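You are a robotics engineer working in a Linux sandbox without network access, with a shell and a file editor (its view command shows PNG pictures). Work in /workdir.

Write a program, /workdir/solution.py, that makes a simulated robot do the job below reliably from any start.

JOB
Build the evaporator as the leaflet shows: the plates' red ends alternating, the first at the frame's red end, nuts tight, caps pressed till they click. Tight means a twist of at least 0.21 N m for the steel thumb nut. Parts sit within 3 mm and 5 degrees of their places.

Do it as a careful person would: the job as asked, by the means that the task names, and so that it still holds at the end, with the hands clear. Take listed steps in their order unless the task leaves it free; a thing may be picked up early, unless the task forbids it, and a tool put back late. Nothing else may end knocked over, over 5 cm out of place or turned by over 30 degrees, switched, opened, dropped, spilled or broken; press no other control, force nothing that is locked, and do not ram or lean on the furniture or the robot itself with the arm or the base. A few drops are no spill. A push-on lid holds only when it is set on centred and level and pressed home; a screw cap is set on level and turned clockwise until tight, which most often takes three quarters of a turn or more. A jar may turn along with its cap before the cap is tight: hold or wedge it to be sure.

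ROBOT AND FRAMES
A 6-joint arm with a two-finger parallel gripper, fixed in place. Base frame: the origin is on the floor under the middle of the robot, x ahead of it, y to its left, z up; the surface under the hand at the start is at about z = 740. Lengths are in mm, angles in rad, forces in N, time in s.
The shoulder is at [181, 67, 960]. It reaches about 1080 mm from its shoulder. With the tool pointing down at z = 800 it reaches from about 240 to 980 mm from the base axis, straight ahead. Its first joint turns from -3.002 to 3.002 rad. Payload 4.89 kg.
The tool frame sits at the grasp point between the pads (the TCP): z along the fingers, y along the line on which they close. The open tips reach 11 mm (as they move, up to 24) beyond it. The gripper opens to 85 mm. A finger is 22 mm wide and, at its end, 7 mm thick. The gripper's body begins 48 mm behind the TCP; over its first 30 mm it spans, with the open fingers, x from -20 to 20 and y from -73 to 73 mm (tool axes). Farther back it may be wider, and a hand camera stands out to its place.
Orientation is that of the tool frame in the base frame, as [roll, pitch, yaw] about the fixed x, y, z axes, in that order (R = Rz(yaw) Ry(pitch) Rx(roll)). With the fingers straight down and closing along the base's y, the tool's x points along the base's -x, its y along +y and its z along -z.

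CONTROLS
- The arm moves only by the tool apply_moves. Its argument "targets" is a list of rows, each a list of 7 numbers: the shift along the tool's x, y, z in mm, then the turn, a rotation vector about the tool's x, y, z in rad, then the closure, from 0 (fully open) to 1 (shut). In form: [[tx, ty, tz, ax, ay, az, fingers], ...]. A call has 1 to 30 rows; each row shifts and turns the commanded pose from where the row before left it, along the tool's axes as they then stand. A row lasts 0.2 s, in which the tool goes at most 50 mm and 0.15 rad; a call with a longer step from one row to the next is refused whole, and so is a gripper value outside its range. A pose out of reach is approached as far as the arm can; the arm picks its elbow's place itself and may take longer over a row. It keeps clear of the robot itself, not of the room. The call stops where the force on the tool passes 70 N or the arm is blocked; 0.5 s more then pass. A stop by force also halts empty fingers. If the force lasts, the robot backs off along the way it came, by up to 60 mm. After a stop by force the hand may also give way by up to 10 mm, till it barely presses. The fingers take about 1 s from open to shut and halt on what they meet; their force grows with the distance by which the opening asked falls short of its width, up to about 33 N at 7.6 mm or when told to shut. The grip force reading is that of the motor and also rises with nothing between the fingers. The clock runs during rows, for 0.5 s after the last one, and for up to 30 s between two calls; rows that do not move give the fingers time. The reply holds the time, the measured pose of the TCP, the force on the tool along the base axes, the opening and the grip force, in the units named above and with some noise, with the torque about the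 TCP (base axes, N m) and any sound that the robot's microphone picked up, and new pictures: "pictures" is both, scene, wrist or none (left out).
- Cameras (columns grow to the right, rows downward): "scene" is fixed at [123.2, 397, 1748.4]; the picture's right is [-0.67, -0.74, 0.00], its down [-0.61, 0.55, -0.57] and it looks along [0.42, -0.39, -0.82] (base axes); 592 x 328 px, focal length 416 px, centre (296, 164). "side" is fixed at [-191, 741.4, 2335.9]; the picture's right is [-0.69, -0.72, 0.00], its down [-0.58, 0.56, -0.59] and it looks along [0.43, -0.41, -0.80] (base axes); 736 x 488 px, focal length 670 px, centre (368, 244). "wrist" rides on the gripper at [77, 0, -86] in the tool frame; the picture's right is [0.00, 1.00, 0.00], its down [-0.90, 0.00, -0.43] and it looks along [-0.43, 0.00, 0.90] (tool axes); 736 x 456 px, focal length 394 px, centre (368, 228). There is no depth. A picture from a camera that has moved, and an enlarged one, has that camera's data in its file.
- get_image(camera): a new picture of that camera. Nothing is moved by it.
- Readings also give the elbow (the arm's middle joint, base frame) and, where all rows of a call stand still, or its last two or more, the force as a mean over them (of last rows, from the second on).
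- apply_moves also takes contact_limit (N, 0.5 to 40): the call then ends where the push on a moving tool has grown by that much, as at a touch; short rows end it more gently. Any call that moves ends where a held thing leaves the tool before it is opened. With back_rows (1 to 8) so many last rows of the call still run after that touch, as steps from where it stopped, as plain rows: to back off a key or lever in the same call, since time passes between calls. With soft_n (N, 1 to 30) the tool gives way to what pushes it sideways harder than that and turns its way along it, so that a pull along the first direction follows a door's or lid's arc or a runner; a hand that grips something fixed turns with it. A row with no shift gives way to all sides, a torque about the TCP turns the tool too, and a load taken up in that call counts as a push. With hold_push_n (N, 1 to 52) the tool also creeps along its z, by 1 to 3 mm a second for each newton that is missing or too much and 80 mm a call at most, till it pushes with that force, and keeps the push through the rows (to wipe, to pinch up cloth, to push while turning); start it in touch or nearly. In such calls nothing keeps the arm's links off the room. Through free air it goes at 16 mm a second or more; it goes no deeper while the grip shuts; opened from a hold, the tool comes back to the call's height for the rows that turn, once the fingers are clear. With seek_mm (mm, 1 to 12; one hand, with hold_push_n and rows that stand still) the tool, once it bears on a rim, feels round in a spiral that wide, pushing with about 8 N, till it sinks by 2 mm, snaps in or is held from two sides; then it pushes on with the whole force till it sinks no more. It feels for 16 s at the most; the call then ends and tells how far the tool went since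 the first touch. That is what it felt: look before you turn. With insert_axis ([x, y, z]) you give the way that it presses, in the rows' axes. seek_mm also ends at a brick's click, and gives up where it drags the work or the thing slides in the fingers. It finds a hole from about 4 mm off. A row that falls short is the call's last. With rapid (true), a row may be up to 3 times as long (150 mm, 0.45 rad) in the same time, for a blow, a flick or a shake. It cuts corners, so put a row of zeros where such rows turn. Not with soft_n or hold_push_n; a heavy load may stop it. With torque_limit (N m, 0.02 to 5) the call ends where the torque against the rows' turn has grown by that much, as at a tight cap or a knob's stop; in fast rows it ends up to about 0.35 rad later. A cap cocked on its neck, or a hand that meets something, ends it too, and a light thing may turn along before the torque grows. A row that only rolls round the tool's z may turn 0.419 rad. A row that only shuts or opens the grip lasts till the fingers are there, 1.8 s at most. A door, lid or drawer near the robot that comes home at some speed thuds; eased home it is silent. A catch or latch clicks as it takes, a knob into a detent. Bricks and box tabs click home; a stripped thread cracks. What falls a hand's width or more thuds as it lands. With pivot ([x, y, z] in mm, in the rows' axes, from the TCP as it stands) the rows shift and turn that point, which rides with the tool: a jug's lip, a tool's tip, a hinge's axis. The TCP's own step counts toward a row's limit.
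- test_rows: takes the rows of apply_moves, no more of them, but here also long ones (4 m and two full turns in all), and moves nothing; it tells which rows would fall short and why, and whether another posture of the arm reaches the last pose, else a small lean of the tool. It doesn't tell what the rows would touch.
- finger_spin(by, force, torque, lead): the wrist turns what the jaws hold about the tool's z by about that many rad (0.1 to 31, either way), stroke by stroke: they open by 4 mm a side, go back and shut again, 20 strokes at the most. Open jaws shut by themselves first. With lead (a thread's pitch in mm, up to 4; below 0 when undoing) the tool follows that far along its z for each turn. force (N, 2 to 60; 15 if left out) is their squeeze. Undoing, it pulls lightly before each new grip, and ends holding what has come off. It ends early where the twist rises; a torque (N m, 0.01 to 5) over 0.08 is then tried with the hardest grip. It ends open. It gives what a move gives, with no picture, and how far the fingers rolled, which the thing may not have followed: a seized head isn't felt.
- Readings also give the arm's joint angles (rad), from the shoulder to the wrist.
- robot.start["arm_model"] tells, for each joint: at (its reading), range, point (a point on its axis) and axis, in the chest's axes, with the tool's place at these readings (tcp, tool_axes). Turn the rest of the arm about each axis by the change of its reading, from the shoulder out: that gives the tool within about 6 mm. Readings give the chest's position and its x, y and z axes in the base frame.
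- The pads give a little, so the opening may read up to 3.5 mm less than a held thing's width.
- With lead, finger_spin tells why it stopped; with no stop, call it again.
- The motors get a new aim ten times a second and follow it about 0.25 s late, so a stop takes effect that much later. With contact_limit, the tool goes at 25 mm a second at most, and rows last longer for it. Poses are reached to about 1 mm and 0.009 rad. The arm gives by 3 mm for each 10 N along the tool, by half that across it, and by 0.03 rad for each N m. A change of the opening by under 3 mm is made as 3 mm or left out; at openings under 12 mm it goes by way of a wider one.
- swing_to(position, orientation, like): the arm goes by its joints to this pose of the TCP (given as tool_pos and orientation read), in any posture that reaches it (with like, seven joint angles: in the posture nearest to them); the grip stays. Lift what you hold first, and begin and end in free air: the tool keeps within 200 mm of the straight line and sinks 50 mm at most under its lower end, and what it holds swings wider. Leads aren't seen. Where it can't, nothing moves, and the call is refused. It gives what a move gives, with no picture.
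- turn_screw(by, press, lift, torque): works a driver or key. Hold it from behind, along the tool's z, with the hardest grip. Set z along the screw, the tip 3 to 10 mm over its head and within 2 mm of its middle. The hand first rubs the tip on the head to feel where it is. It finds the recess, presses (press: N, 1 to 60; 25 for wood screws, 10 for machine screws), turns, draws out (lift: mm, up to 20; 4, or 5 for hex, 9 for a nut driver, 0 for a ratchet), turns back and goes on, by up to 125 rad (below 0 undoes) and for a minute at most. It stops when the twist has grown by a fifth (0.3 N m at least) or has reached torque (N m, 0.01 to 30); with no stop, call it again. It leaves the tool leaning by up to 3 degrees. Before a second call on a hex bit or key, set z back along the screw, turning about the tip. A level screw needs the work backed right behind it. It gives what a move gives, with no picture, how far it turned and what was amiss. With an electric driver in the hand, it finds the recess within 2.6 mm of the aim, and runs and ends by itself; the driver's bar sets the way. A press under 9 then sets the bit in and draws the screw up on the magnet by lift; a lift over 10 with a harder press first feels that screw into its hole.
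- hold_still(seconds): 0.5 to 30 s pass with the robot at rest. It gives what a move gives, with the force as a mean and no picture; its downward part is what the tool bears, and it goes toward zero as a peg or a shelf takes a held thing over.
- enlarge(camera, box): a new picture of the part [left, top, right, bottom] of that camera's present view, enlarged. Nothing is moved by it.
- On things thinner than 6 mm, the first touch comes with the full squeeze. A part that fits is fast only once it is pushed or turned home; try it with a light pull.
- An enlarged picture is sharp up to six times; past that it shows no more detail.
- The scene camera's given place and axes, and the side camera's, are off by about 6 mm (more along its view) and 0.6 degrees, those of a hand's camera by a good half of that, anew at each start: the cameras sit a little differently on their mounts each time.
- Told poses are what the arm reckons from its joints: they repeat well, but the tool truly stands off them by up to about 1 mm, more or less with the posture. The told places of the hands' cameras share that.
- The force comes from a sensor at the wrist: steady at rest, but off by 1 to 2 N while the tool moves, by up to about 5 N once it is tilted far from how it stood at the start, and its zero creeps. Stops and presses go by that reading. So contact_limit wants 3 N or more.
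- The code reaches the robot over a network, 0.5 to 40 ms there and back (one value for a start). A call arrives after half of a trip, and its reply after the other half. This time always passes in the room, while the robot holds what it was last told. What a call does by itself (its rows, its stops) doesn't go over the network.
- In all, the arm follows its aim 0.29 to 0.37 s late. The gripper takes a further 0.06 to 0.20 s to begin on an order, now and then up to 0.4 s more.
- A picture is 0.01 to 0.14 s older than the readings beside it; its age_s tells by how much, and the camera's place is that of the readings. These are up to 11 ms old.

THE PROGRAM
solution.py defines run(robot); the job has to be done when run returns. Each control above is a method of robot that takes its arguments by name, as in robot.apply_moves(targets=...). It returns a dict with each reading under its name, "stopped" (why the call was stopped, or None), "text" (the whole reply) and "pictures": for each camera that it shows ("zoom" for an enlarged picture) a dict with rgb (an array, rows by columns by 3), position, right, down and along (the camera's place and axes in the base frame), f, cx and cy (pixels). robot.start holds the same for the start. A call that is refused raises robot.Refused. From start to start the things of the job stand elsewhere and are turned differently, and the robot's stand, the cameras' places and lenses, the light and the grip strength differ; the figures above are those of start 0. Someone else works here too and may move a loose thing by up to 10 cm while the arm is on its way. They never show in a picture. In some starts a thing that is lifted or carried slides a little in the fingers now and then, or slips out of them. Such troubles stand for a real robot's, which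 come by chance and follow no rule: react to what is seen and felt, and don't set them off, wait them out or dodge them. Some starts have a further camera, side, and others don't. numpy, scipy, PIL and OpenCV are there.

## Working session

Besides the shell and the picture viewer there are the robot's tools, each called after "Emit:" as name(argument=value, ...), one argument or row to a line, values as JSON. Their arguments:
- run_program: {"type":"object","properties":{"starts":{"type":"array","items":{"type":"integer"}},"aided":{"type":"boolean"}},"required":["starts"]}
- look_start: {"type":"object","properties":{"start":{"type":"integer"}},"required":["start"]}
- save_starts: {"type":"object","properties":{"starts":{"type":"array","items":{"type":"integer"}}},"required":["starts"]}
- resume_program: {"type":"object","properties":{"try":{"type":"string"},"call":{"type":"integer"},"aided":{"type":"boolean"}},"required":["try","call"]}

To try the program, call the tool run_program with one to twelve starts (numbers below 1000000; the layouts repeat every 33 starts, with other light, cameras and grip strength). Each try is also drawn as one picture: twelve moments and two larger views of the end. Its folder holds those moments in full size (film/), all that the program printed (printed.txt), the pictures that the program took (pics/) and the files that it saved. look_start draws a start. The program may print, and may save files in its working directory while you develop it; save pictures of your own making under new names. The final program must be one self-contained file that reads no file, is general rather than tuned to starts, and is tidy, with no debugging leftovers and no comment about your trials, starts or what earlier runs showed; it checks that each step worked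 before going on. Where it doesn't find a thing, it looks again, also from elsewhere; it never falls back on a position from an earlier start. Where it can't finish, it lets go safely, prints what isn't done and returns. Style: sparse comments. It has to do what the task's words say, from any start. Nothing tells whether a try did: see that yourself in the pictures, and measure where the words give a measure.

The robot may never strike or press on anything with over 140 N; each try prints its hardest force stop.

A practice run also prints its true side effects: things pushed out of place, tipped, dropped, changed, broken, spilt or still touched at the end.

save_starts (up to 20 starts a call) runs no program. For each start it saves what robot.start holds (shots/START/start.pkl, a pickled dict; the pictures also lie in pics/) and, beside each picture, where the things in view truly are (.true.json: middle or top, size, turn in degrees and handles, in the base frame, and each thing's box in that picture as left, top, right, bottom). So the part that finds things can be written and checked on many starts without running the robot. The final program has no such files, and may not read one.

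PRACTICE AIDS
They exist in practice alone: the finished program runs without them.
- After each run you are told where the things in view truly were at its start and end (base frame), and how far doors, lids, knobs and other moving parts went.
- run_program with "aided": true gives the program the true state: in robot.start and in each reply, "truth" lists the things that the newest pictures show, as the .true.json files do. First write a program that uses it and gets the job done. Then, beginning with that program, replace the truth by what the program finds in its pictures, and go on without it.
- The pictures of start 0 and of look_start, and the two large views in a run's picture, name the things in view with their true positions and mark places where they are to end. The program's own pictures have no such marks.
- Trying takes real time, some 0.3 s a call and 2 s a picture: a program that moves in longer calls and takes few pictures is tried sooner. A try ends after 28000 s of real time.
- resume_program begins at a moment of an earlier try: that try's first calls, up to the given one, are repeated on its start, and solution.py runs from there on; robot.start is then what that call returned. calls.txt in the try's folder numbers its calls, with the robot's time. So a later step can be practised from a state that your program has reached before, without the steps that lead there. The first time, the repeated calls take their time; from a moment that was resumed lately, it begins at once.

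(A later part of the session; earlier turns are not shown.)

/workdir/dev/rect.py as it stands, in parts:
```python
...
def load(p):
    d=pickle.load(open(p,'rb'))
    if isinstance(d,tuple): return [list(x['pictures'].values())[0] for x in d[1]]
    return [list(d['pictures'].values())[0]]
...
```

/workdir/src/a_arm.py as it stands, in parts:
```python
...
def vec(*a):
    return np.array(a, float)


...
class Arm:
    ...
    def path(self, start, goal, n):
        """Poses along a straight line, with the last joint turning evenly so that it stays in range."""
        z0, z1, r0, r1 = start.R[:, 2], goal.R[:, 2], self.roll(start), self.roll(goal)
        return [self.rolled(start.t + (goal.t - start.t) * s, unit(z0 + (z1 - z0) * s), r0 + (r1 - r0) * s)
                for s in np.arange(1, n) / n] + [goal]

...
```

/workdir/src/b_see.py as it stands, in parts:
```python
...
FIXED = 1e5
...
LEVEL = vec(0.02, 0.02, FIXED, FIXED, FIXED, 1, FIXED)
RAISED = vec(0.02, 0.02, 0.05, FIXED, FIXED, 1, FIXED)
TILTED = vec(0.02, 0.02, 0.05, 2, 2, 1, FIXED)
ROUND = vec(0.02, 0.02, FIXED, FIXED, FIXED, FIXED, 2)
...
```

Emit:
run_program(
  starts=[1,2,3,4],
)

```text
start 1: the program ran to its end; ended at 313 s after 227 calls; force stops 0; side effects: evap plate7 is still touched; picture: runs/015_start1/film.png
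truly, at the start (base frame, mm): evaporator frame middle [447.0, -580.0, 780.0], turned -138.0 degrees; channel plate middle [485.0, -210.0, 756.0], turned -135.0 degrees; channel plate middle [120.0, -614.0, 756.0], turned -137.0 degrees; channel plate middle [543.0, -270.0, 756.0], turned -136.0 degrees; channel plate middle [179.0, -673.0, 756.0], turned -138.0 degrees; channel plate middle [600.0, -330.0, 756.0], turned -135.0 degrees; channel plate middle [237.0, -733.0, 756.0], turned -137.0 degrees; channel plate middle [658.0, -389.0, 756.0], turned -136.0 degrees; channel plate middle [295.0, -792.0, 756.0], turned -138.0 degrees; blue pressure plate middle [315.0, -475.0, 756.0], turned 62.0 degrees; steel thumb nut middle [605.0, -99.0, 748.0], turned 99.0 degrees; steel thumb nut middle [657.0, -179.0, 748.0], turned 173.0 degrees; steel thumb nut middle [719.0, -220.0, 748.0], turned 28.0 degrees; steel thumb nut middle [788.0, -267.0, 748.0], turned 114.0 degrees; yellow port cap middle [-9.0, -739.0, 749.0], turned -94.0 degrees; yellow port cap middle [9.0, -687.0, 749.0], turned 134.0 degrees
truly, at the end (base frame, mm): evaporator frame middle [447.0, -580.0, 780.0], turned -138.0 degrees; channel plate middle [447.0, -581.0, 766.0], turned -138.0 degrees; channel plate middle [447.0, -580.0, 774.0], turned -138.0 degrees; channel plate middle [447.0, -579.0, 770.0], turned 42.0 degrees; channel plate middle [448.0, -580.0, 782.0], turned -138.0 degrees; channel plate middle [447.0, -580.0, 778.0], turned 42.0 degrees; channel plate middle [266.0, -682.0, 756.0], turned -112.0 degrees; channel plate middle [447.0, -581.0, 786.0], turned 42.0 degrees; channel plate middle [469.0, -372.0, 985.0], turned -42.0 degrees; blue pressure plate middle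 [315.0, -475.0, 756.0], turned 62.0 degrees; steel thumb nut middle [605.0, -99.0, 748.0], turned 99.0 degrees; steel thumb nut middle [657.0, -179.0, 748.0], turned 173.0 degrees; steel thumb nut middle [719.0, -220.0, 748.0], turned 28.0 degrees; steel thumb nut middle [788.0, -267.0, 748.0], turned 114.0 degrees; yellow port cap middle [-9.0, -739.0, 749.0], turned -94.0 degrees; yellow port cap middle [9.0, -687.0, 749.0], turned 134.0 degrees
03.5 -611.4  869.5]
[173 242s]  take channel plate [ 294.9 -792.   754.1] y-137.5 tilt0.0
[185 255s]    held True share 0.95 n 131 firm 28 z 753.1 moved [0.05, -0.38, -0.11] [ 0.  -0.1  0.1] gap 56.1
[186 257s]  take -> True share 0.95 n 131 firm 28 z 753.1 gap 56.1 lean 0.14 roll 0.98
[188 259s]    held True share 0.96 n 133 firm 29 z 851.6 moved [0.17, -0.02, 0.09] [0.1 0.1 0. ] gap 56.1
[188 259s]    frame False share 0.85 n 46 firm 7 z 739.9 moved [0.0, 0.0] 0.0
[188 259s] FIND FRAME
[191 264s]    frame False share 0.98 n 46 firm 6 z 739.8 moved [0.0, 0.0] 0.0
[193 265s]    frame True share 0.64 n 68 firm 17 z 738.8 moved [1.84, 2.69] -1.39
[195 269s]    held True share 0.96 n 133 firm 29 z 852.1 moved [-0.5, -0.11, -0.04] [ 0.1 -0.  -0. ] gap 56.1
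[195 269s]    frame False share 0.80 n 44 firm 7 z 739.7 moved [0.0, 0.0] -0.0
[195 269s] FIND FRAME
[198 274s]    frame False share 0.98 n 46 firm 7 z 740.3 moved [0.0, 0.0] -0.0
[200 275s]    frame True share 0.69 n 60 firm 18 z 733.1 moved [4.07, 2.57] -0.15
[202 279s]    held True share 0.96 n 133 firm 29 z 852.0 moved [0.38, 0.22, 0.45] [-0.1  0.1  0. ] gap 56.1
[202 279s]    frame False share 0.57 n 31 firm 1 z 740.0 moved [0.0, 0.0] 0.0
[202 279s] FIND FRAME
[205 283s]    frame True share 0.98 n 51 firm 6 z 740.1 moved [-5.47, -5.05] 1.51
[207 286s]    held True share 0.96 n 133 firm 29 z 851.8 moved [-0.0, -0.16, -0.33] [-0.1 -0.  -0. ] gap 56.1
[207 286s]    frame False share 0.85 n 45 firm 6 z 740.1 moved [0.0, 0.0] -0.0
[207 286s] FIND FRAME
[210 291s]    frame False share 0.98 n 46 firm 6 z 740.4 moved [0.0, 0.0] -0.0
[212 292s]    frame True share 0.67 n 70 firm 17 z 738.3 moved [1.66, 2.66] -1.34
[214 296s]    held True share 0.97 n 134 firm 30 z 851.9 moved [0.02, -0.26, 0.21] [ 0.1  0.  -0.1] gap 56.1
[214 296s]    frame False share 0.75 n 41 firm 4 z 731.4 moved [0.0, 0.0] 0.0
[214 296s] FIND FRAME
[217 300s]    frame False share 0.96 n 48 firm 6 z 740.1 moved [0.0, 0.0] 0.0
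[219 302s]    frame True share 0.69 n 59 firm 19 z 733.9 moved [3.54, 1.67] -0.19
[221 306s]    held True share 0.97 n 134 firm 30 z 851.7 moved [0.02, 0.3, -0.24] [-0.   0.1  0. ] gap 56.1
[221 306s]    frame False share 0.56 n 31 firm 1 z 740.3 moved [0.0, 0.0] -0.0
[221 306s] FIND FRAME
[224 310s]    frame False share 0.98 n 49 firm 6 z 740.0 moved [0.0, 0.0] -0.0
[226 312s]    frame True share 0.72 n 62 firm 20 z 734.0 moved [-0.01, 0.42] 0.09
Not finished: the channel plate does not go onto its place
[227 313s] END

start 2: the program ran to its end; ended at 122 s after 88 calls; force stops 0; side effects: evap plate0 is still touched; picture: runs/015_start2/film.png
truly, at the start (base frame, mm): evaporator frame middle [455.0, -512.0, 780.0], turned 43.0 degrees; channel plate middle [509.0, -219.0, 756.0], turned -134.0 degrees; channel plate middle [155.0, -599.0, 756.0], turned -131.0 degrees; channel plate middle [568.0, -278.0, 756.0], turned -134.0 degrees; channel plate middle [219.0, -652.0, 756.0], turned -132.0 degrees; channel plate middle [626.0, -337.0, 756.0], turned -134.0 degrees; channel plate middle [283.0, -705.0, 756.0], turned -131.0 degrees; channel plate middle [685.0, -395.0, 756.0], turned -134.0 degrees; channel plate middle [347.0, -758.0, 756.0], turned -132.0 degrees; blue pressure plate middle [306.0, -406.0, 756.0], turned -135.0 degrees; steel thumb nut middle [738.0, -135.0, 748.0], turned 167.0 degrees; steel thumb nut middle [721.0, -239.0, 748.0], turned 59.0 degrees; steel thumb nut middle [811.0, -183.0, 748.0], turned 170.0 degrees; steel thumb nut middle [855.0, -366.0, 748.0], turned -107.0 degrees; yellow port cap middle [15.0, -722.0, 749.0], turned -17.0 degrees; yellow port cap middle [83.0, -758.0, 749.0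], turned 155.0 degrees
truly, at the end (base frame, mm): evaporator frame middle [455.0, -512.0, 780.0], turned 43.0 degrees; channel plate middle [450.0, -306.0, 986.0], turned 142.0 degrees; channel plate middle [155.0, -599.0, 756.0], turned -131.0 degrees; channel plate middle [568.0, -278.0, 756.0], turned -134.0 degrees; channel plate middle [219.0, -652.0, 756.0], turned -132.0 degrees; channel plate middle [626.0, -337.0, 756.0], turned -134.0 degrees; channel plate middle [283.0, -705.0, 756.0], turned -131.0 degrees; channel plate middle [685.0, -395.0, 756.0], turned -134.0 degrees; channel plate middle [347.0, -758.0, 756.0], turned -132.0 degrees; blue pressure plate middle [306.0, -406.0, 756.0], turned -135.0 degrees; steel thumb nut middle [738.0, -135.0, 748.0], turned 167.0 degrees; steel thumb nut middle [721.0, -239.0, 748.0], turned 59.0 degrees; steel thumb nut middle [811.0, -183.0, 748.0], turned 170.0 degrees; steel thumb nut middle [855.0, -366.0, 748.0], turned -107.0 degrees; yellow port cap middle [15.0, -722.0, 749.0], turned -17.0 degrees; yellow port cap middle [83.0, -758.0, 749.0], turned 155.0 degrees
9 moved [0.0, 0.0] 0.0
[64 90s]    frame False share 0.72 n 31 firm 0 z 739.8 moved [0.0, 0.0] -0.0
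[64 90s]    frame False share 0.34 n 30 firm 0 z 739.8 moved [0.0, 0.0] -0.0
[64 90s]    frame False share 0.19 n 24 firm 6 z 749.4 moved [0.0, 0.0] 0.0
[64 90s]    frame False share 0.20 n 24 firm 6 z 746.1 moved [0.0, 0.0] 0.0
[66 92s]    frame True share 0.92 n 120 firm 38 z 738.9 moved [0.16, -0.14] 0.0
[68 95s]    held True share 0.96 n 92 firm 11 z 852.6 moved [0.35, 0.15, 0.26] [-0.2  0.  -0. ] gap 56.2
[68 95s]    frame False share 1.00 n 20 firm 9 z 740.0 moved [0.0, 0.0] -0.0
[68 95s] FIND FRAME
[71 100s]    frame False share 1.00 n 34 firm 5 z 740.1 moved [0.0, 0.0] -0.0
[71 100s]    frame False share 1.00 n 34 firm 5 z 740.1 moved [0.0, 0.0] -0.0
[71 100s]    frame False share 0.37 n 31 firm 0 z 740.1 moved [0.0, 0.0] -0.0
[71 100s]    frame False share 0.25 n 30 firm 7 z 748.6 moved [0.0, 0.0] 0.0
[71 100s]    frame False share 0.20 n 23 firm 6 z 749.4 moved [0.0, 0.0] 0.0
[73 101s]    frame True share 0.96 n 122 firm 41 z 738.8 moved [-0.2, -0.1] 0.01
[75 105s]    held True share 0.95 n 91 firm 10 z 851.8 moved [-0.22, -0.2, -0.27] [ 0.1 -0.1 -0. ] gap 56.2
[75 105s]    frame False share 1.00 n 20 firm 9 z 740.0 moved [0.0, 0.0] 0.0
[75 105s] FIND FRAME
[78 109s]    frame False share 1.00 n 32 firm 4 z 740.2 moved [0.0, 0.0] 0.0
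[78 109s]    frame False share 0.82 n 31 firm 0 z 740.2 moved [0.0, 0.0] 0.0
[78 109s]    frame False share 0.34 n 30 firm 0 z 740.2 moved [0.0, 0.0] 0.0
[78 109s]    frame False share 0.17 n 21 firm 6 z 750.0 moved [0.0, 0.0] -0.0
[78 109s]    frame False share 0.21 n 24 firm 6 z 749.0 moved [0.0, 0.0] -0.0
[80 111s]    frame True share 0.93 n 121 firm 39 z 738.9 moved [0.23, 0.06] -0.0
[82 115s]    held True share 0.95 n 91 firm 10 z 852.6 moved [0.41, -0.26, 0.34] [-0.3  0.1 -0.1] gap 56.2
[82 115s]    frame False share 1.00 n 20 firm 9 z 740.0 moved [0.0, 0.0] -0.0
[82 115s] FIND FRAME
[85 119s]    frame False share 1.00 n 34 firm 5 z 740.0 moved [0.0, 0.0] -0.0
[85 119s]    frame False share 1.00 n 34 firm 5 z 740.0 moved [0.0, 0.0] 0.0
[85 119s]    frame False share 0.37 n 31 firm 0 z 740.0 moved [0.0, 0.0] 0.0
[85 119s]    frame False share 0.19 n 23 firm 7 z 747.2 moved [0.0, 0.0] 0.0
[85 119s]    frame False share 0.15 n 20 firm 4 z 737.4 moved [0.0, 0.0] 0.0
[87 120s]    frame True share 0.93 n 121 firm 39 z 738.6 moved [0.04, 0.24] 0.01
Not finished: the channel plate does not go onto its place
[88 122s] END

start 3: the program ran to its end; ended at 205 s after 147 calls; force stops 0; side effects: evap plate1 is still touched; picture: runs/015_start3/film.png
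truly, at the start (base frame, mm): evaporator frame middle [522.0, -605.0, 780.0], turned -138.0 degrees; channel plate middle [518.0, -261.0, 756.0], turned -124.0 degrees; channel plate middle [172.0, -618.0, 756.0], turned -135.0 degrees; channel plate middle [585.0, -309.0, 756.0], turned -125.0 degrees; channel plate middle [232.0, -676.0, 756.0], turned -136.0 degrees; channel plate middle [653.0, -358.0, 756.0], turned -124.0 degrees; channel plate middle [291.0, -734.0, 756.0], turned -135.0 degrees; channel plate middle [720.0, -406.0, 756.0], turned -125.0 degrees; channel plate middle [351.0, -791.0, 756.0], turned -136.0 degrees; blue pressure plate middle [395.0, -482.0, 756.0], turned -126.0 degrees; steel thumb nut middle [735.0, -207.0, 748.0], turned 125.0 degrees; steel thumb nut middle [921.0, -257.0, 748.0], turned 107.0 degrees; steel thumb nut middle [795.0, -245.0, 748.0], turned -72.0 degrees; steel thumb nut middle [877.0, -483.0, 748.0], turned -134.0 degrees; yellow port cap middle [144.0, -863.0, 749.0], turned -160.0 degrees; yellow port cap middle [205.0, -831.0, 749.0], turned -116.0 degrees
truly, at the end (base frame, mm): evaporator frame middle [522.0, -605.0, 780.0], turned -138.0 degrees; channel plate middle [522.0, -605.0, 766.0], turned -138.0 degrees; channel plate middle [542.0, -384.0, 983.0], turned -39.0 degrees; channel plate middle [429.0, -479.0, 768.0], turned -54.0 degrees; channel plate middle [232.0, -676.0, 756.0], turned -136.0 degrees; channel plate middle [653.0, -358.0, 756.0], turned -124.0 degrees; channel plate middle [291.0, -734.0, 756.0], turned -135.0 degrees; channel plate middle [720.0, -406.0, 756.0], turned -125.0 degrees; channel plate middle [351.0, -791.0, 756.0], turned -136.0 degrees; blue pressure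 plate middle [395.0, -482.0, 756.0], turned -126.0 degrees; steel thumb nut middle [735.0, -207.0, 748.0], turned 125.0 degrees; steel thumb nut middle [921.0, -257.0, 748.0], turned 107.0 degrees; steel thumb nut middle [795.0, -245.0, 748.0], turned -72.0 degrees; steel thumb nut middle [877.0, -483.0, 748.0], turned -134.0 degrees; yellow port cap middle [144.0, -863.0, 749.0], turned -160.0 degrees; yellow port cap middle [205.0, -831.0, 749.0], turned -116.0 degrees
1 tilt0.0
[103 142s]    held True share 0.97 n 121 firm 22 z 753.4 moved [0.08, 0.02, -0.07] [0.3 0.  0. ] gap 55.9
[104 144s]  take -> True share 0.97 n 121 firm 22 z 753.4 gap 55.9 lean 0.01 roll 0.75
[106 149s]    held True share 0.97 n 121 firm 23 z 852.0 moved [-0.39, -0.51, 0.24] [ 0.  -0.   0.1] gap 55.9
[106 149s]    frame False share 0.70 n 37 firm 9 z 740.2 moved [0.0, 0.0] 0.0
[106 149s] FIND FRAME
[109 154s]    frame False share 0.98 n 40 firm 4 z 740.1 moved [0.0, 0.0] 0.0
[111 156s]    frame True share 0.58 n 77 firm 20 z 736.2 moved [-1.09, -1.5] 0.13
[113 159s]    held True share 0.98 n 122 firm 24 z 852.5 moved [0.29, -0.29, 0.02] [-0.1 -0.1 -0. ] gap 55.9
[113 159s]    frame False share 0.69 n 38 firm 9 z 740.2 moved [0.0, 0.0] -0.0
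[113 159s] FIND FRAME
[116 164s]    frame False share 0.97 n 36 firm 5 z 740.1 moved [0.0, 0.0] -0.0
[118 166s]    frame True share 0.57 n 76 firm 15 z 735.1 moved [0.75, 0.76] 0.26
[120 168s]    held True share 0.98 n 122 firm 24 z 852.5 moved [0.13, -0.2, -0.24] [ 0.1  0.1 -0. ] gap 55.9
[120 168s]    frame False share 0.72 n 39 firm 9 z 740.0 moved [0.0, 0.0] 0.0
[120 168s] FIND FRAME
[123 173s]    frame False share 0.95 n 35 firm 4 z 739.8 moved [0.0, 0.0] 0.0
[125 175s]    frame True share 0.59 n 78 firm 18 z 736.2 moved [-0.82, -1.08] 0.01
[127 178s]    held True share 0.97 n 126 firm 22 z 849.5 moved [0.06, 0.14, -2.5] [ 0.2 -0.1  0.1] gap 55.9
[127 178s]    frame False share 0.68 n 38 firm 9 z 740.3 moved [0.0, 0.0] -0.0
[127 178s] FIND FRAME
[130 183s]    frame False share 0.96 n 44 firm 4 z 739.8 moved [0.0, 0.0] -0.0
[132 185s]    frame True share 0.59 n 79 firm 23 z 735.3 moved [0.74, 1.29] -0.39
[134 188s]    held True share 0.98 n 127 firm 23 z 849.8 moved [-0.29, -0.01, -0.31] [-0.  -0.  -0.1] gap 55.9
[134 188s]    frame False share 0.68 n 36 firm 9 z 739.9 moved [0.0, 0.0] -0.0
[134 188s] FIND FRAME
[137 192s]    frame False share 0.96 n 46 firm 5 z 740.1 moved [0.0, 0.0] -0.0
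[139 194s]    frame True share 0.62 n 83 firm 22 z 736.1 moved [-0.89, -1.44] 0.33
[141 197s]    held True share 0.98 n 127 firm 23 z 849.8 moved [0.44, 0.11, -0.07] [-0.1 -0.   0. ] gap 55.9
[141 197s]    frame False share 0.69 n 38 firm 9 z 740.0 moved [0.0, 0.0] -0.0
[141 197s] FIND FRAME
[144 202s]    frame False share 0.93 n 37 firm 3 z 740.0 moved [0.0, 0.0] -0.0
[146 204s]    frame True share 0.59 n 79 firm 18 z 735.9 moved [0.29, 0.21] 0.2
Not finished: the channel plate does not go onto its place
[147 205s] END

start 4: the program ran to its end; ended at 117 s after 85 calls; force stops 0; side effects: evap plate0 is still touched; picture: runs/015_start4/film.png
truly, at the start (base frame, mm): evaporator frame middle [474.0, -464.0, 780.0], turned -139.0 degrees; channel plate middle [510.0, -134.0, 756.0], turned -133.0 degrees; channel plate middle [146.0, -484.0, 756.0], turned -138.0 degrees; channel plate middle [569.0, -193.0, 756.0], turned -134.0 degrees; channel plate middle [202.0, -544.0, 756.0], turned -139.0 degrees; channel plate middle [628.0, -251.0, 756.0], turned -133.0 degrees; channel plate middle [259.0, -605.0, 756.0], turned -138.0 degrees; channel plate middle [687.0, -309.0, 756.0], turned -134.0 degrees; channel plate middle [316.0, -666.0, 756.0], turned -139.0 degrees; blue pressure plate middle [374.0, -352.0, 756.0], turned 41.0 degrees; steel thumb nut middle [678.0, -48.0, 748.0], turned -47.0 degrees; steel thumb nut middle [762.0, -184.0, 748.0], turned -34.0 degrees; steel thumb nut middle [826.0, -246.0, 748.0], turned 108.0 degrees; steel thumb nut middle [935.0, -224.0, 748.0], turned -34.0 degrees; yellow port cap middle [140.0, -672.0, 749.0], turned -49.0 degrees; yellow port cap middle [111.0, -780.0, 749.0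], turned -66.0 degrees
truly, at the end (base frame, mm): evaporator frame middle [474.0, -464.0, 780.0], turned -139.0 degrees; channel plate middle [452.0, -265.0, 985.0], turned 146.0 degrees; channel plate middle [146.0, -484.0, 756.0], turned -138.0 degrees; channel plate middle [569.0, -193.0, 756.0], turned -134.0 degrees; channel plate middle [202.0, -544.0, 756.0], turned -139.0 degrees; channel plate middle [628.0, -251.0, 756.0], turned -133.0 degrees; channel plate middle [259.0, -605.0, 756.0], turned -138.0 degrees; channel plate middle [687.0, -309.0, 756.0], turned -134.0 degrees; channel plate middle [316.0, -666.0, 756.0], turned -139.0 degrees; blue pressure plate middle [374.0, -352.0, 756.0], turned 41.0 degrees; steel thumb nut middle [678.0, -48.0, 748.0], turned -47.0 degrees; steel thumb nut middle [762.0, -184.0, 748.0], turned -34.0 degrees; steel thumb nut middle [826.0, -246.0, 748.0], turned 108.0 degrees; steel thumb nut middle [935.0, -224.0, 748.0], turned -34.0 degrees; yellow port cap middle [140.0, -672.0, 749.0], turned -49.0 degrees; yellow port cap middle [111.0, -780.0, 749.0], turned -66.0 degrees
49 firm 9 z 740.1 moved [0.0, 0.0] 0.0
[72 100s] FIND FRAME
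[75 104s]    frame False share 1.00 n 41 firm 4 z 740.3 moved [0.0, 0.0] 0.0
[75 104s]    frame False share 0.28 n 42 firm 6 z 738.8 moved [0.0, 0.0] 0.0
[75 104s]    frame False share 0.14 n 19 firm 4 z 743.3 moved [0.0, 0.0] 0.0
[75 104s]    frame False share 0.44 n 42 firm 0 z 740.3 moved [0.0, 0.0] 0.0
[75 104s]    frame False share 0.89 n 41 firm 0 z 740.3 moved [0.0, 0.0] 0.0
[75 104s]    frame False share 0.00 n 0 firm 0 z 740.0 moved [0.0, 0.0] -0.0
[75 104s]    frame False share 0.00 n 0 firm 0 z 740.0 moved [0.0, 0.0] -0.0
[75 104s]    frame False share 0.13 n 12 firm 4 z 753.7 moved [0.0, 0.0] 0.0
[75 104s]    frame False share 0.10 n 5 firm 1 z 740.6 moved [0.0, 0.0] 0.0
[75 104s]    frame False share 0.00 n 0 firm 0 z 740.0 moved [0.0, 0.0] 0.0
[75 104s]    frame False share 0.00 n 0 firm 0 z 740.0 moved [0.0, 0.0] 0.0
[75 104s]    frame False share 0.00 n 0 firm 0 z 740.0 moved [0.0, 0.0] 0.0
[75 104s]    frame False share 0.10 n 10 firm 3 z 737.8 moved [0.0, 0.0] 0.0
[77 106s]    frame True share 0.87 n 109 firm 30 z 739.3 moved [0.27, 0.39] 0.02
[79 109s]    held True share 0.97 n 97 firm 16 z 852.4 moved [0.17, 0.04, -0.32] [-0.1  0.1  0. ] gap 56.0
[79 109s]    frame False share 0.89 n 49 firm 8 z 739.9 moved [0.0, 0.0] -0.0
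[79 109s] FIND FRAME
[82 113s]    frame False share 0.98 n 42 firm 3 z 740.2 moved [0.0, 0.0] -0.0
[82 113s]    frame False share 0.26 n 38 firm 4 z 741.0 moved [0.0, 0.0] -0.0
[82 113s]    frame False share 0.20 n 25 firm 7 z 749.1 moved [0.0, 0.0] -0.0
[82 113s]    frame False share 0.45 n 42 firm 0 z 740.2 moved [0.0, 0.0] 0.0
[82 113s]    frame False share 0.98 n 42 firm 3 z 740.2 moved [0.0, 0.0] 0.0
[82 113s]    frame False share 0.00 n 0 firm 0 z 740.0 moved [0.0, 0.0] 0.0
[82 113s]    frame False share 0.00 n 0 firm 0 z 740.0 moved [0.0, 0.0] 0.0
[82 113s]    frame False share 0.15 n 16 firm 6 z 744.4 moved [0.0, 0.0] 0.0
[82 113s]    frame False share 0.25 n 9 firm 3 z 751.4 moved [0.0, 0.0] 0.0
[82 113s]    frame False share 0.00 n 0 firm 0 z 740.0 moved [0.0, 0.0] 0.0
[82 113s]    frame False share 0.00 n 0 firm 0 z 740.0 moved [0.0, 0.0] 0.0
[82 113s]    frame False share 0.17 n 5 firm 1 z 740.7 moved [0.0, 0.0] -0.0
[82 113s]    frame False share 0.12 n 10 firm 3 z 754.5 moved [0.0, 0.0] -0.0
[84 115s]    frame True share 0.86 n 107 firm 29 z 739.5 moved [-0.38, -0.14] 0.02
Not finished: the channel plate does not go onto its place
[85 117s] END
```

```bash
cd /workdir && head -50 runs/015_start1/printed.txt | cut -c1-200; grep -n -B6 -A12 SLIPPED runs/015_start3/printed.txt | cut -c1-260; grep -n "take" runs/015_start1/printed.txt | cut -c1-160
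```

```text
[0 0s] SURVEY
[31 38s] BEGIN mount [ 1.1  0.2 -6.4] [-0.04, 0.25, -0.12] frame [ 447.4 -580.3  740. ] y-138.4 tilt0.0 leaflet 1 [8, 1, 7, 4]
[31 38s]    nut [(419, -770, 850), (146, -543, 550), (607, -99, 555), (320, -353, 438), (658, -179, 624), (720, -220, 696), (790, -267, 777)]
[31 38s]    cap [(79, -863, 863), (77, -765, 764), (-8, -739, 742), (9, -687, 689)]
[31 38s] MOUNT channel plate [ 0.  0. 24.]
[31 38s]  take channel plate [ 486.2 -210.   754.2] y-134.7 tilt0.0
[41 57s]    held True share 0.96 n 132 firm 30 z 752.6 moved [-0.09, 0.39, -0.27] [ 0.3 -0.1 -0. ] gap 56.1
[42 59s]  take -> True share 0.96 n 132 firm 30 z 752.6 gap 56.1 lean 0.01 roll -1.54
[44 62s]    held True share 0.93 n 129 firm 28 z 852.7 moved [0.41, -0.36, 0.42] [ 0.2 -0.1  0.1] gap 56.1
[44 62s]    frame True share 0.88 n 77 firm 9 z 740.8 moved [0.46, -0.1] 0.09
[47 69s]  placed: over by -0.4 F [0.3 0.1 3.6]
[50 72s]    frame True share 0.83 n 149 firm 36 z 740.4 moved [0.29, 0.49] -0.05
[50 72s]  seated True share 0.97 n 169 firm 57 z 763.6 [-0.2  0.8 -0.4] r[-0.   0.3 -0. ]
[50 72s] MOUNT channel plate [ 0.  0. 28.]
[50 72s]  take channel plate [ 543.6 -269.9  753.8] y-135.6 tilt0.0
[65 88s]    held True share 0.93 n 131 firm 27 z 752.8 moved [0.01, 0.99, -0.07] [ 0.8 -0.1 -0.3] gap 56.1
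[66 90s]  take -> True share 0.93 n 131 firm 27 z 752.8 gap 56.1 lean 0.02 roll -1.53
[68 96s]    held True share 0.96 n 135 firm 29 z 851.8 moved [0.8, -0.83, 0.3] [-1.3  0.   0.1] gap 56.1
[68 96s]    frame True share 0.89 n 50 firm 9 z 740.1 moved [-0.94, -0.59] 0.01
[71 102s]    ! apply_moves {'contact_limit': 5} [445.7, -580.1, 787.4] F [0.3, -0.6, 0.8] gap 56.1 stopped in row 17: the force on the tool changed by as much as was asked; the commanded pose now lies
[71 102s]  placed: over by 2.4 F [ 0.3 -0.6  0.8]
[74 105s]    frame True share 0.83 n 143 firm 36 z 740.4 moved [-0.44, 0.29] -0.01
[74 105s]  seated True share 0.98 n 170 firm 58 z 767.4 [ 0.1  0.5 -0.6] r[-0.5  0.1 -0. ]
[74 105s] MOUNT channel plate [ 0.  0. 32.]
[74 105s]  take channel plate [ 120.7 -614.6  754.2] y-136.6 tilt0.0
[85 118s]    held True share 0.96 n 133 firm 28 z 753.1 moved [-0.01, 0.25, -0.03] [ 0. -0.  0.] gap 56.1
[86 120s]  take -> True share 0.96 n 133 firm 28 z 753.1 gap 56.1 lean 0.01 roll 0.69
[88 122s]    held True share 0.97 n 135 firm 30 z 851.3 moved [-0.11, -0.01, 0.07] [-0.   0.3 -0. ] gap 56.1
[88 122s]    frame True share 0.91 n 80 firm 9 z 740.9 moved [0.15, -0.27] -0.01
[91 129s]    ! apply_moves {'contact_limit': 5} [447.3, -581.0, 791.4] F [0.8, 0.0, 0.9] gap 56.1 stopped in row 16: the force on the tool changed by as much as was asked; the commanded pose now lies 
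[91 129s]  placed: over by 2.7 F [0.8 0.  0.9]
[94 132s]    frame True share 0.86 n 131 firm 30 z 740.5 moved [-0.07, 0.28] -0.03
[94 132s]  seated True share 0.99 n 184 firm 60 z 771.5 [ 0.6  0.5 -0.5] r[ 0.1 -0.1  0.1]
[94 132s] MOUNT channel plate [ 0.  0. 36.]
[94 132s]  take channel plate [ 601.1 -329.8  753.9] y-134.7 tilt0.0
[103 144s]    held True share 0.88 n 123 firm 24 z 753.0 moved [-0.06, 0.48, 0.18] [ 0.7  0.1 -0. ] gap 56.1
[104 146s]  take -> True share 0.88 n 123 firm 24 z 753.0 gap 56.1 lean 0.02 roll -1.56
[106 152s]    held True share 0.96 n 134 firm 30 z 852.0 moved [0.53, -0.55, 0.15] [-0.8 -0.   0.1] gap 56.1
[106 152s]    frame True share 0.91 n 51 firm 10 z 740.1 moved [0.73, -0.32] 0.04
[112 161s]    ! apply_moves {'contact_limit': 5} [447.0, -580.2, 795.0] F [-0.2, -0.1, 0.5] gap 56.1 stopped in row 14: the force on the tool changed by as much as was asked; the commanded pose now li
[112 161s]  placed: over by 2.1 F [-0.2 -0.1  0.5]
[115 164s]    frame True share 0.85 n 129 firm 28 z 740.7 moved [-0.88, 0.22] 0.01
[115 164s]  seated True share 0.99 n 172 firm 59 z 775.7 [ 0.2  0.1 -0.3] r[-0.   0.1 -0.1]
[115 164s] MOUNT channel plate [ 0.  0. 40.]
[115 164s]  take channel plate [ 178.8 -673.8  754.3] y-137.6 tilt0.0
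[126 176s]    held True share 0.96 n 131 firm 29 z 752.8 moved [0.08, 0.4, -0.37] [-0.1 -0.   0. ] gap 56.1
[127 178s]  take -> True share 0.96 n 131 firm 29 z 752.8 gap 56.1 lean 0.01 roll 0.81
[129 180s]    held True share 0.98 n 134 firm 31 z 852.6 moved [0.12, -0.37, 0.23] [ 0.2  0.2 -0.1] gap 56.1
[129 180s]    frame True share 0.81 n 71 firm 8 z 741.2 moved [0.28, -0.33] 0.01
[132 186s]    ! apply_moves {'contact_limit': 5} [448.2, -580.1, 799.2] F [0.4, -0.1, 0.9] gap 56.1 stopped in row 13: the force on the tool changed by as much as was asked; the commanded pose now lie
31-[81 113s]    frame False share 1.00 n 37 firm 6 z 739.8 moved [0.0, 0.0] 0.0
32-[83 115s]    frame True share 0.64 n 84 firm 25 z 734.6 moved [-1.03, -0.6] -0.11
33-[85 118s]    held True share 0.98 n 124 firm 24 z 851.7 moved [-0.01, -0.35, -0.3] [ 0.1  0.1 -0.1] gap 55.9
34-[85 118s]    frame False share 0.85 n 45 firm 8 z 740.4 moved [0.0, 0.0] 0.0
35-[85 118s] FIND FRAME
36-[87 123s]    ! apply_moves {} [438.7, -502.5, 988.7] F [0.3, -0.5, 0.1] gap 0.0 stopped in row 12: the held thing left the tool; the commanded pose is now the measured one {}
37:[87 123s] SLIPPED channel plate gap 0.0 [ 438.7 -502.5  988.7]
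38-[90 126s]  take channel plate [ 172.3 -618.4  753.9] y-135.1 tilt0.0
39-[103 142s]    held True share 0.97 n 121 firm 22 z 753.4 moved [0.08, 0.02, -0.07] [0.3 0.  0. ] gap 55.9
40-[104 144s]  take -> True share 0.97 n 121 firm 22 z 753.4 gap 55.9 lean 0.01 roll 0.75
41-[106 149s]    held True share 0.97 n 121 firm 23 z 852.0 moved [-0.39, -0.51, 0.24] [ 0.  -0.   0.1] gap 55.9
42-[106 149s]    frame False share 0.70 n 37 firm 9 z 740.2 moved [0.0, 0.0] 0.0
43-[106 149s] FIND FRAME
44-[109 154s]    frame False share 0.98 n 40 firm 4 z 740.1 moved [0.0, 0.0] 0.0
45-[111 156s]    frame True share 0.58 n 77 firm 20 z 736.2 moved [-1.09, -1.5] 0.13
46-[113 159s]    held True share 0.98 n 122 firm 24 z 852.5 moved [0.29, -0.29, 0.02] [-0.1 -0.1 -0. ] gap 55.9
47-[113 159s]    frame False share 0.69 n 38 firm 9 z 740.2 moved [0.0, 0.0] -0.0
48-[113 159s] FIND FRAME
49-[116 164s]    frame False share 0.97 n 36 firm 5 z 740.1 moved [0.0, 0.0] -0.0
6:[31 38s]  take channel plate [ 486.2 -210.   754.2] y-134.7 tilt0.0
8:[42 59s]  take -> True share 0.96 n 132 firm 30 z 752.6 gap 56.1 lean 0.01 roll -1.54
15:[50 72s]  take channel plate [ 543.6 -269.9  753.8] y-135.6 tilt0.0
17:[66 90s]  take -> True share 0.93 n 131 firm 27 z 752.8 gap 56.1 lean 0.02 roll -1.53
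25:[74 105s]  take channel plate [ 120.7 -614.6  754.2] y-136.6 tilt0.0
27:[86 120s]  take -> True share 0.96 n 133 firm 28 z 753.1 gap 56.1 lean 0.01 roll 0.69
35:[94 132s]  take channel plate [ 601.1 -329.8  753.9] y-134.7 tilt0.0
37:[104 146s]  take -> True share 0.88 n 123 firm 24 z 753.0 gap 56.1 lean 0.02 roll -1.56
45:[115 164s]  take channel plate [ 178.8 -673.8  754.3] y-137.6 tilt0.0
47:[127 178s]  take -> True share 0.96 n 131 firm 29 z 752.8 gap 56.1 lean 0.01 roll 0.81
55:[135 190s]  take channel plate [ 658.8 -389.8  753.8] y-135.7 tilt0.0
57:[145 205s]  take -> True share 0.92 n 128 firm 27 z 753.0 gap 56.1 lean 0.02 roll -1.54
65:[154 220s]  take channel plate [ 237.  -732.9  753.9] y-136.6 tilt0.0
67:[169 237s]  take -> True share 0.96 n 134 firm 29 z 753.1 gap 56.1 lean 0.01 roll 0.87
70:[173 242s]  take channel plate [ 294.9 -792.   754.1] y-137.5 tilt0.0
72:[186 257s]  take -> True share 0.95 n 131 firm 28 z 753.1 gap 56.1 lean 0.14 roll 0.98
```

```bash
cd /workdir && cat > dev/pics.py <<'E'
import sys,cv2,numpy as np,glob
I=[]
for a in sys.argv[1:]:
    r,ns=a.split(':')
    for n in ns.split(','):
        f=glob.glob(f'/workdir/runs/{r}/pics/{int(n):03d}_*.png') or glob.glob(f'/workdir/runs/{r}/pics/{int(n):04d}_*.png')
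        im=cv2.resize(cv2.imread(f[0]),(736,456)); cv2.putText(im,f'{r} {n}',(5,18),0,.6,(0,0,255),2); I.append(im)
n=2 if len(I)<=4 else 3
I+=[I[0]*0]*(-len(I)%n)
M=np.vstack([np.hstack(I[i:i+n]) for i in range(0,len(I),n)])
if n==3: M=cv2.resize(M,None,fx=.7,fy=.7,interpolation=cv2.INTER_AREA)
cv2.imwrite('/workdir/m1.png',M)
E
python dev/pics.py 015_start1:188,191,193 015_start2:68,71 015_start3:106; cat runs/015_start1/pics/188_wrist.json | head -c 600
```

```text
Traceback (most recent call last):
  File "/workdir/dev/pics.py", line 7, in <module>
    im=cv2.resize(cv2.imread(f[0]),(736,456)); cv2.putText(im,f'{r} {n}',(5,18),0,.6,(0,0,255),2); I.append(im)
                             ~^^^
IndexError: list index out of range
cat: runs/015_start1/pics/188_wrist.json: No such file or directory
```

View /workdir/m1.png

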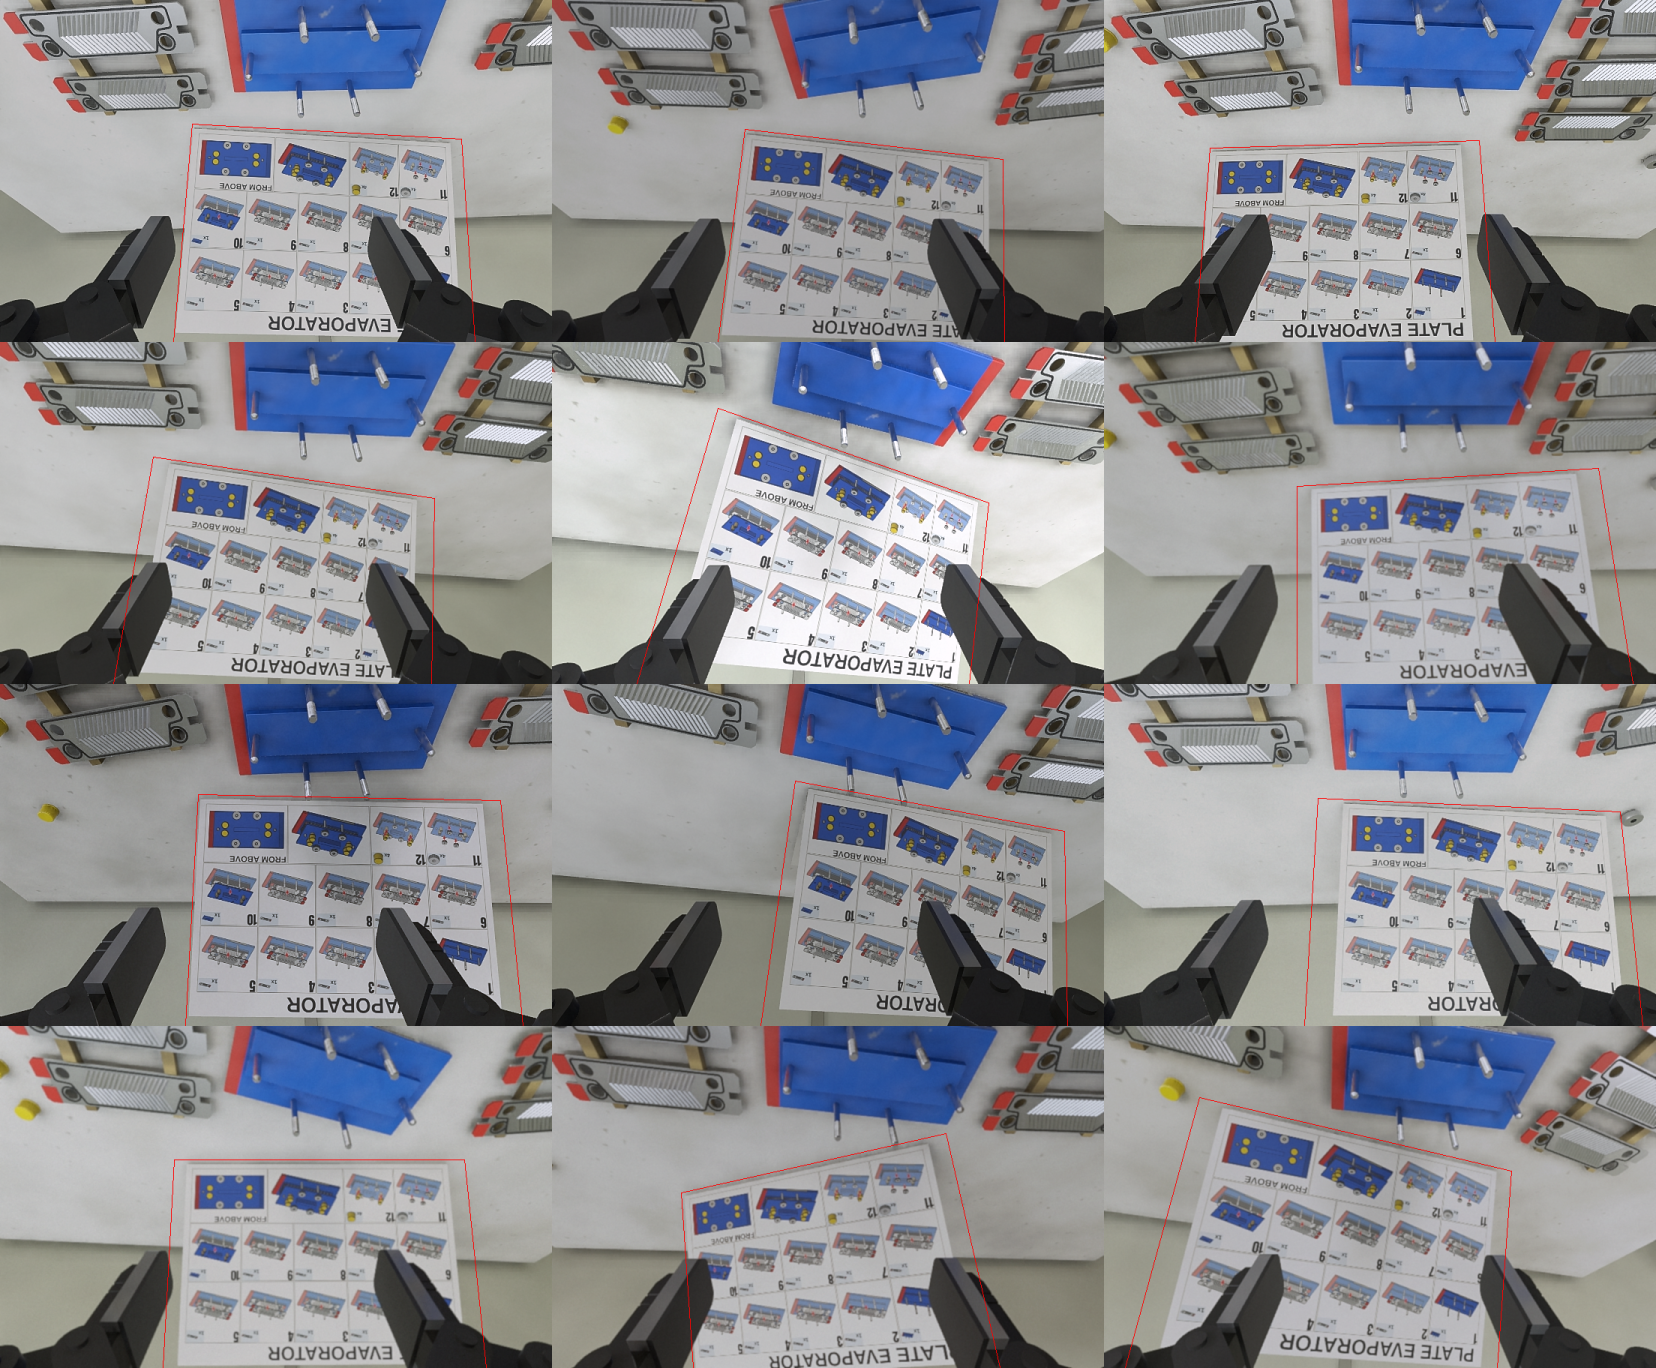

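```bash
cd /workdir && ls runs/015_start1/pics | grep png | tr '\n' ' '; echo; sed -n 1,8p runs/015_start1/calls.txt; grep -c get_image runs/015_start1/calls.txt; cat runs/015_start1/pics/003_wrist.json | tr -d ' \n' | head -c 700; du -sh runs; df -h /workdir | tail -1
```

```text
000_scene.png 000_side.png 000_wrist.png 004_wrist.png 006_wrist.png 008_wrist.png 011_wrist.png 013_wrist.png 015_wrist.png 018_wrist.png 020_wrist.png 022_wrist.png 025_wrist.png 027_wrist.png 029_wrist.png 032_wrist.png 034_wrist.png 036_wrist.png 039_wrist.png 043_wrist.png 046_wrist.png 048_wrist.png 052_wrist.png 059_wrist.png 062_wrist.png 066_wrist.png 075_wrist.png 077_wrist.png 081_wrist.png 088_wrist.png 091_wrist.png 095_wrist.png 099_wrist.png 101_wrist.png 105_wrist.png 112_wrist.png 115_wrist.png 118_wrist.png 120_wrist.png 122_wrist.png 126_wrist.png 137_wrist.png 139_wrist.png 144_wrist.png 147_wrist.png 149_wrist.png 152_wrist.png 159_wrist.png 161_wrist.png 165_wrist.png 167_wrist.png 169_wrist.png 173_wrist.png 180_wrist.png 183_wrist.png 186_wrist.png 193_wrist.png 196_wrist.png 201_wrist.png 203_wrist.png 206_wrist.png 212_wrist.png 214_wrist.png 217_wrist.png 221_wrist.png 223_wrist.png 225_wrist.png 228_wrist.png 230_wrist.png 233_wrist.png 236_wrist.png 238_wrist.png 241_wrist.png 243_wrist.png 246_wrist.png 249_wrist.png 251_wrist.png 253_wrist.png 256_wrist.png 259_wrist.png 
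1 1.7 s apply_moves
2 5.2 s apply_moves
3 5.2 s get_image
4 7.5 s apply_moves
5 7.6 s get_image
6 9.9 s apply_moves
7 9.9 s get_image
8 12.1 s apply_moves
77
832M	runs
/dev/vda        252G  2.4G   79G   3% /cat: runs/015_start1/pics/003_wrist.json: No such file or directory
```

```bash
cd /workdir && cat > dev/pics.py <<'E'
import sys,cv2,numpy as np,glob,os
def picfile(r,n):
    r=f'/workdir/runs/{r}'
    calls=[int(l.split()[0]) for l in open(r+'/calls.txt') if 'get_image' in l]
    F=sorted((f for f in glob.glob(r+'/pics/*_wrist.png') if int(os.path.basename(f).split('_')[0])>0),key=lambda f:int(os.path.basename(f).split('_')[0]))
    n=max(c for c in calls if c<=n)
    return F[calls.index(n)-len(calls)],n
if __name__=='__main__':
  I=[]
  for a in sys.argv[1:]:
    r,ns=a.split(':')
    for n in ns.split(','):
        f,n=picfile(r,int(n))
        im=cv2.resize(cv2.imread(f),(736,456)); cv2.putText(im,f'{r} {n}',(5,18),0,.6,(0,0,255),2); I.append(im)
  n=2 if len(I)<=4 else 3
  I+=[I[0]*0]*(-len(I)%n)
  M=np.vstack([np.hstack(I[i:i+n]) for i in range(0,len(I),n)])
  if n==3: M=cv2.resize(M,None,fx=.7,fy=.7,interpolation=cv2.INTER_AREA)
  cv2.imwrite('/workdir/m1.png',M)
E
python dev/pics.py 015_start1:188,191,193 015_start2:68 015_start3:90,106; cat runs/015_start1/pics/004_wrist.json | tr -d ' \n' | head -c 700
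```

```text
{"position":[38.7,-382.7,1147.3],"right":[0.9986,-0.0519,-0.0005],"down":[-0.0466,-0.9002,0.433],"along":[-0.0229,-0.4324,-0.9014],"f":393.6,"cx":368.0,"cy":228.0,"age_s":0.028}
```

View /workdir/m1.png

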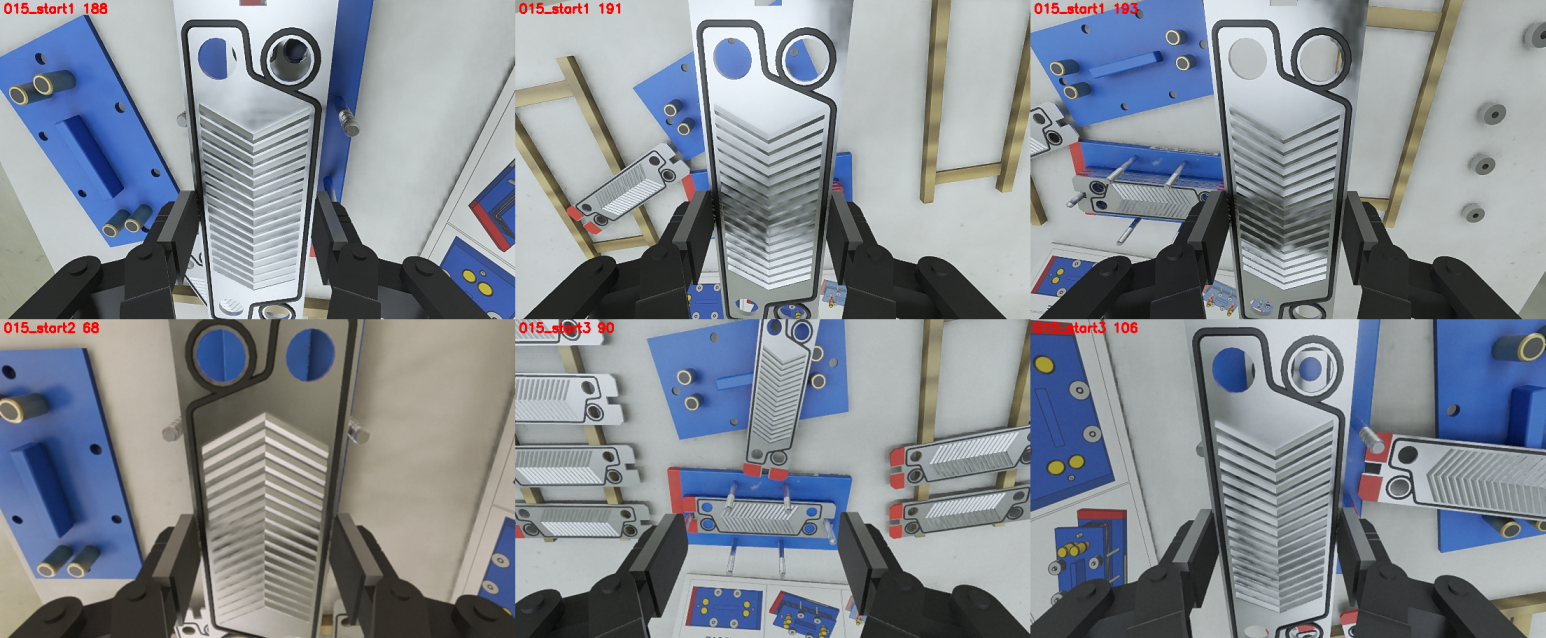

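```bash
cd /workdir && grep -n -B4 -A1 SLIPPED runs/015_start1/printed.txt | cut -c1-200; python - <<'E'
import pickle
r,L=pickle.load(open('runs/012_start0/cap13.pkl','rb'))
print(L[0].keys()); print(L[0]['text'])
E
python - <<'E'
s=open('/workdir/src/b_see.py').read()
s=s.replace("RAISED = vec(0.02, 0.02, 0.05, FIXED, FIXED, 1, FIXED)\n","RAISED = vec(0.02, 0.02, 1, FIXED, FIXED, 1, FIXED)\n")
open('/workdir/src/b_see.py','w').write(s)
E
```

```text
65-[154 220s]  take channel plate [ 237.  -732.9  753.9] y-136.6 tilt0.0
66-[168 235s]    held True share 0.96 n 134 firm 29 z 753.1 moved [0.03, 0.81, -0.15] [ 0.1 -0.  -0. ] gap 56.1
67-[169 237s]  take -> True share 0.96 n 134 firm 29 z 753.1 gap 56.1 lean 0.01 roll 0.87
68-[170 239s]    ! apply_moves {} [403.5, -611.4, 869.5] F [0.2, 0.0, 0.5] gap 12.7 stopped in row 5: the held thing left the tool; the commanded pose is now the measured one {}
69:[170 239s] SLIPPED channel plate gap 12.7 [ 403.5 -611.4  869.5]
70-[173 242s]  take channel plate [ 294.9 -792.   754.1] y-137.5 tilt0.0
dict_keys(['stopped', 'text', 'taken', 'truth', 'pictures'])
taken
```

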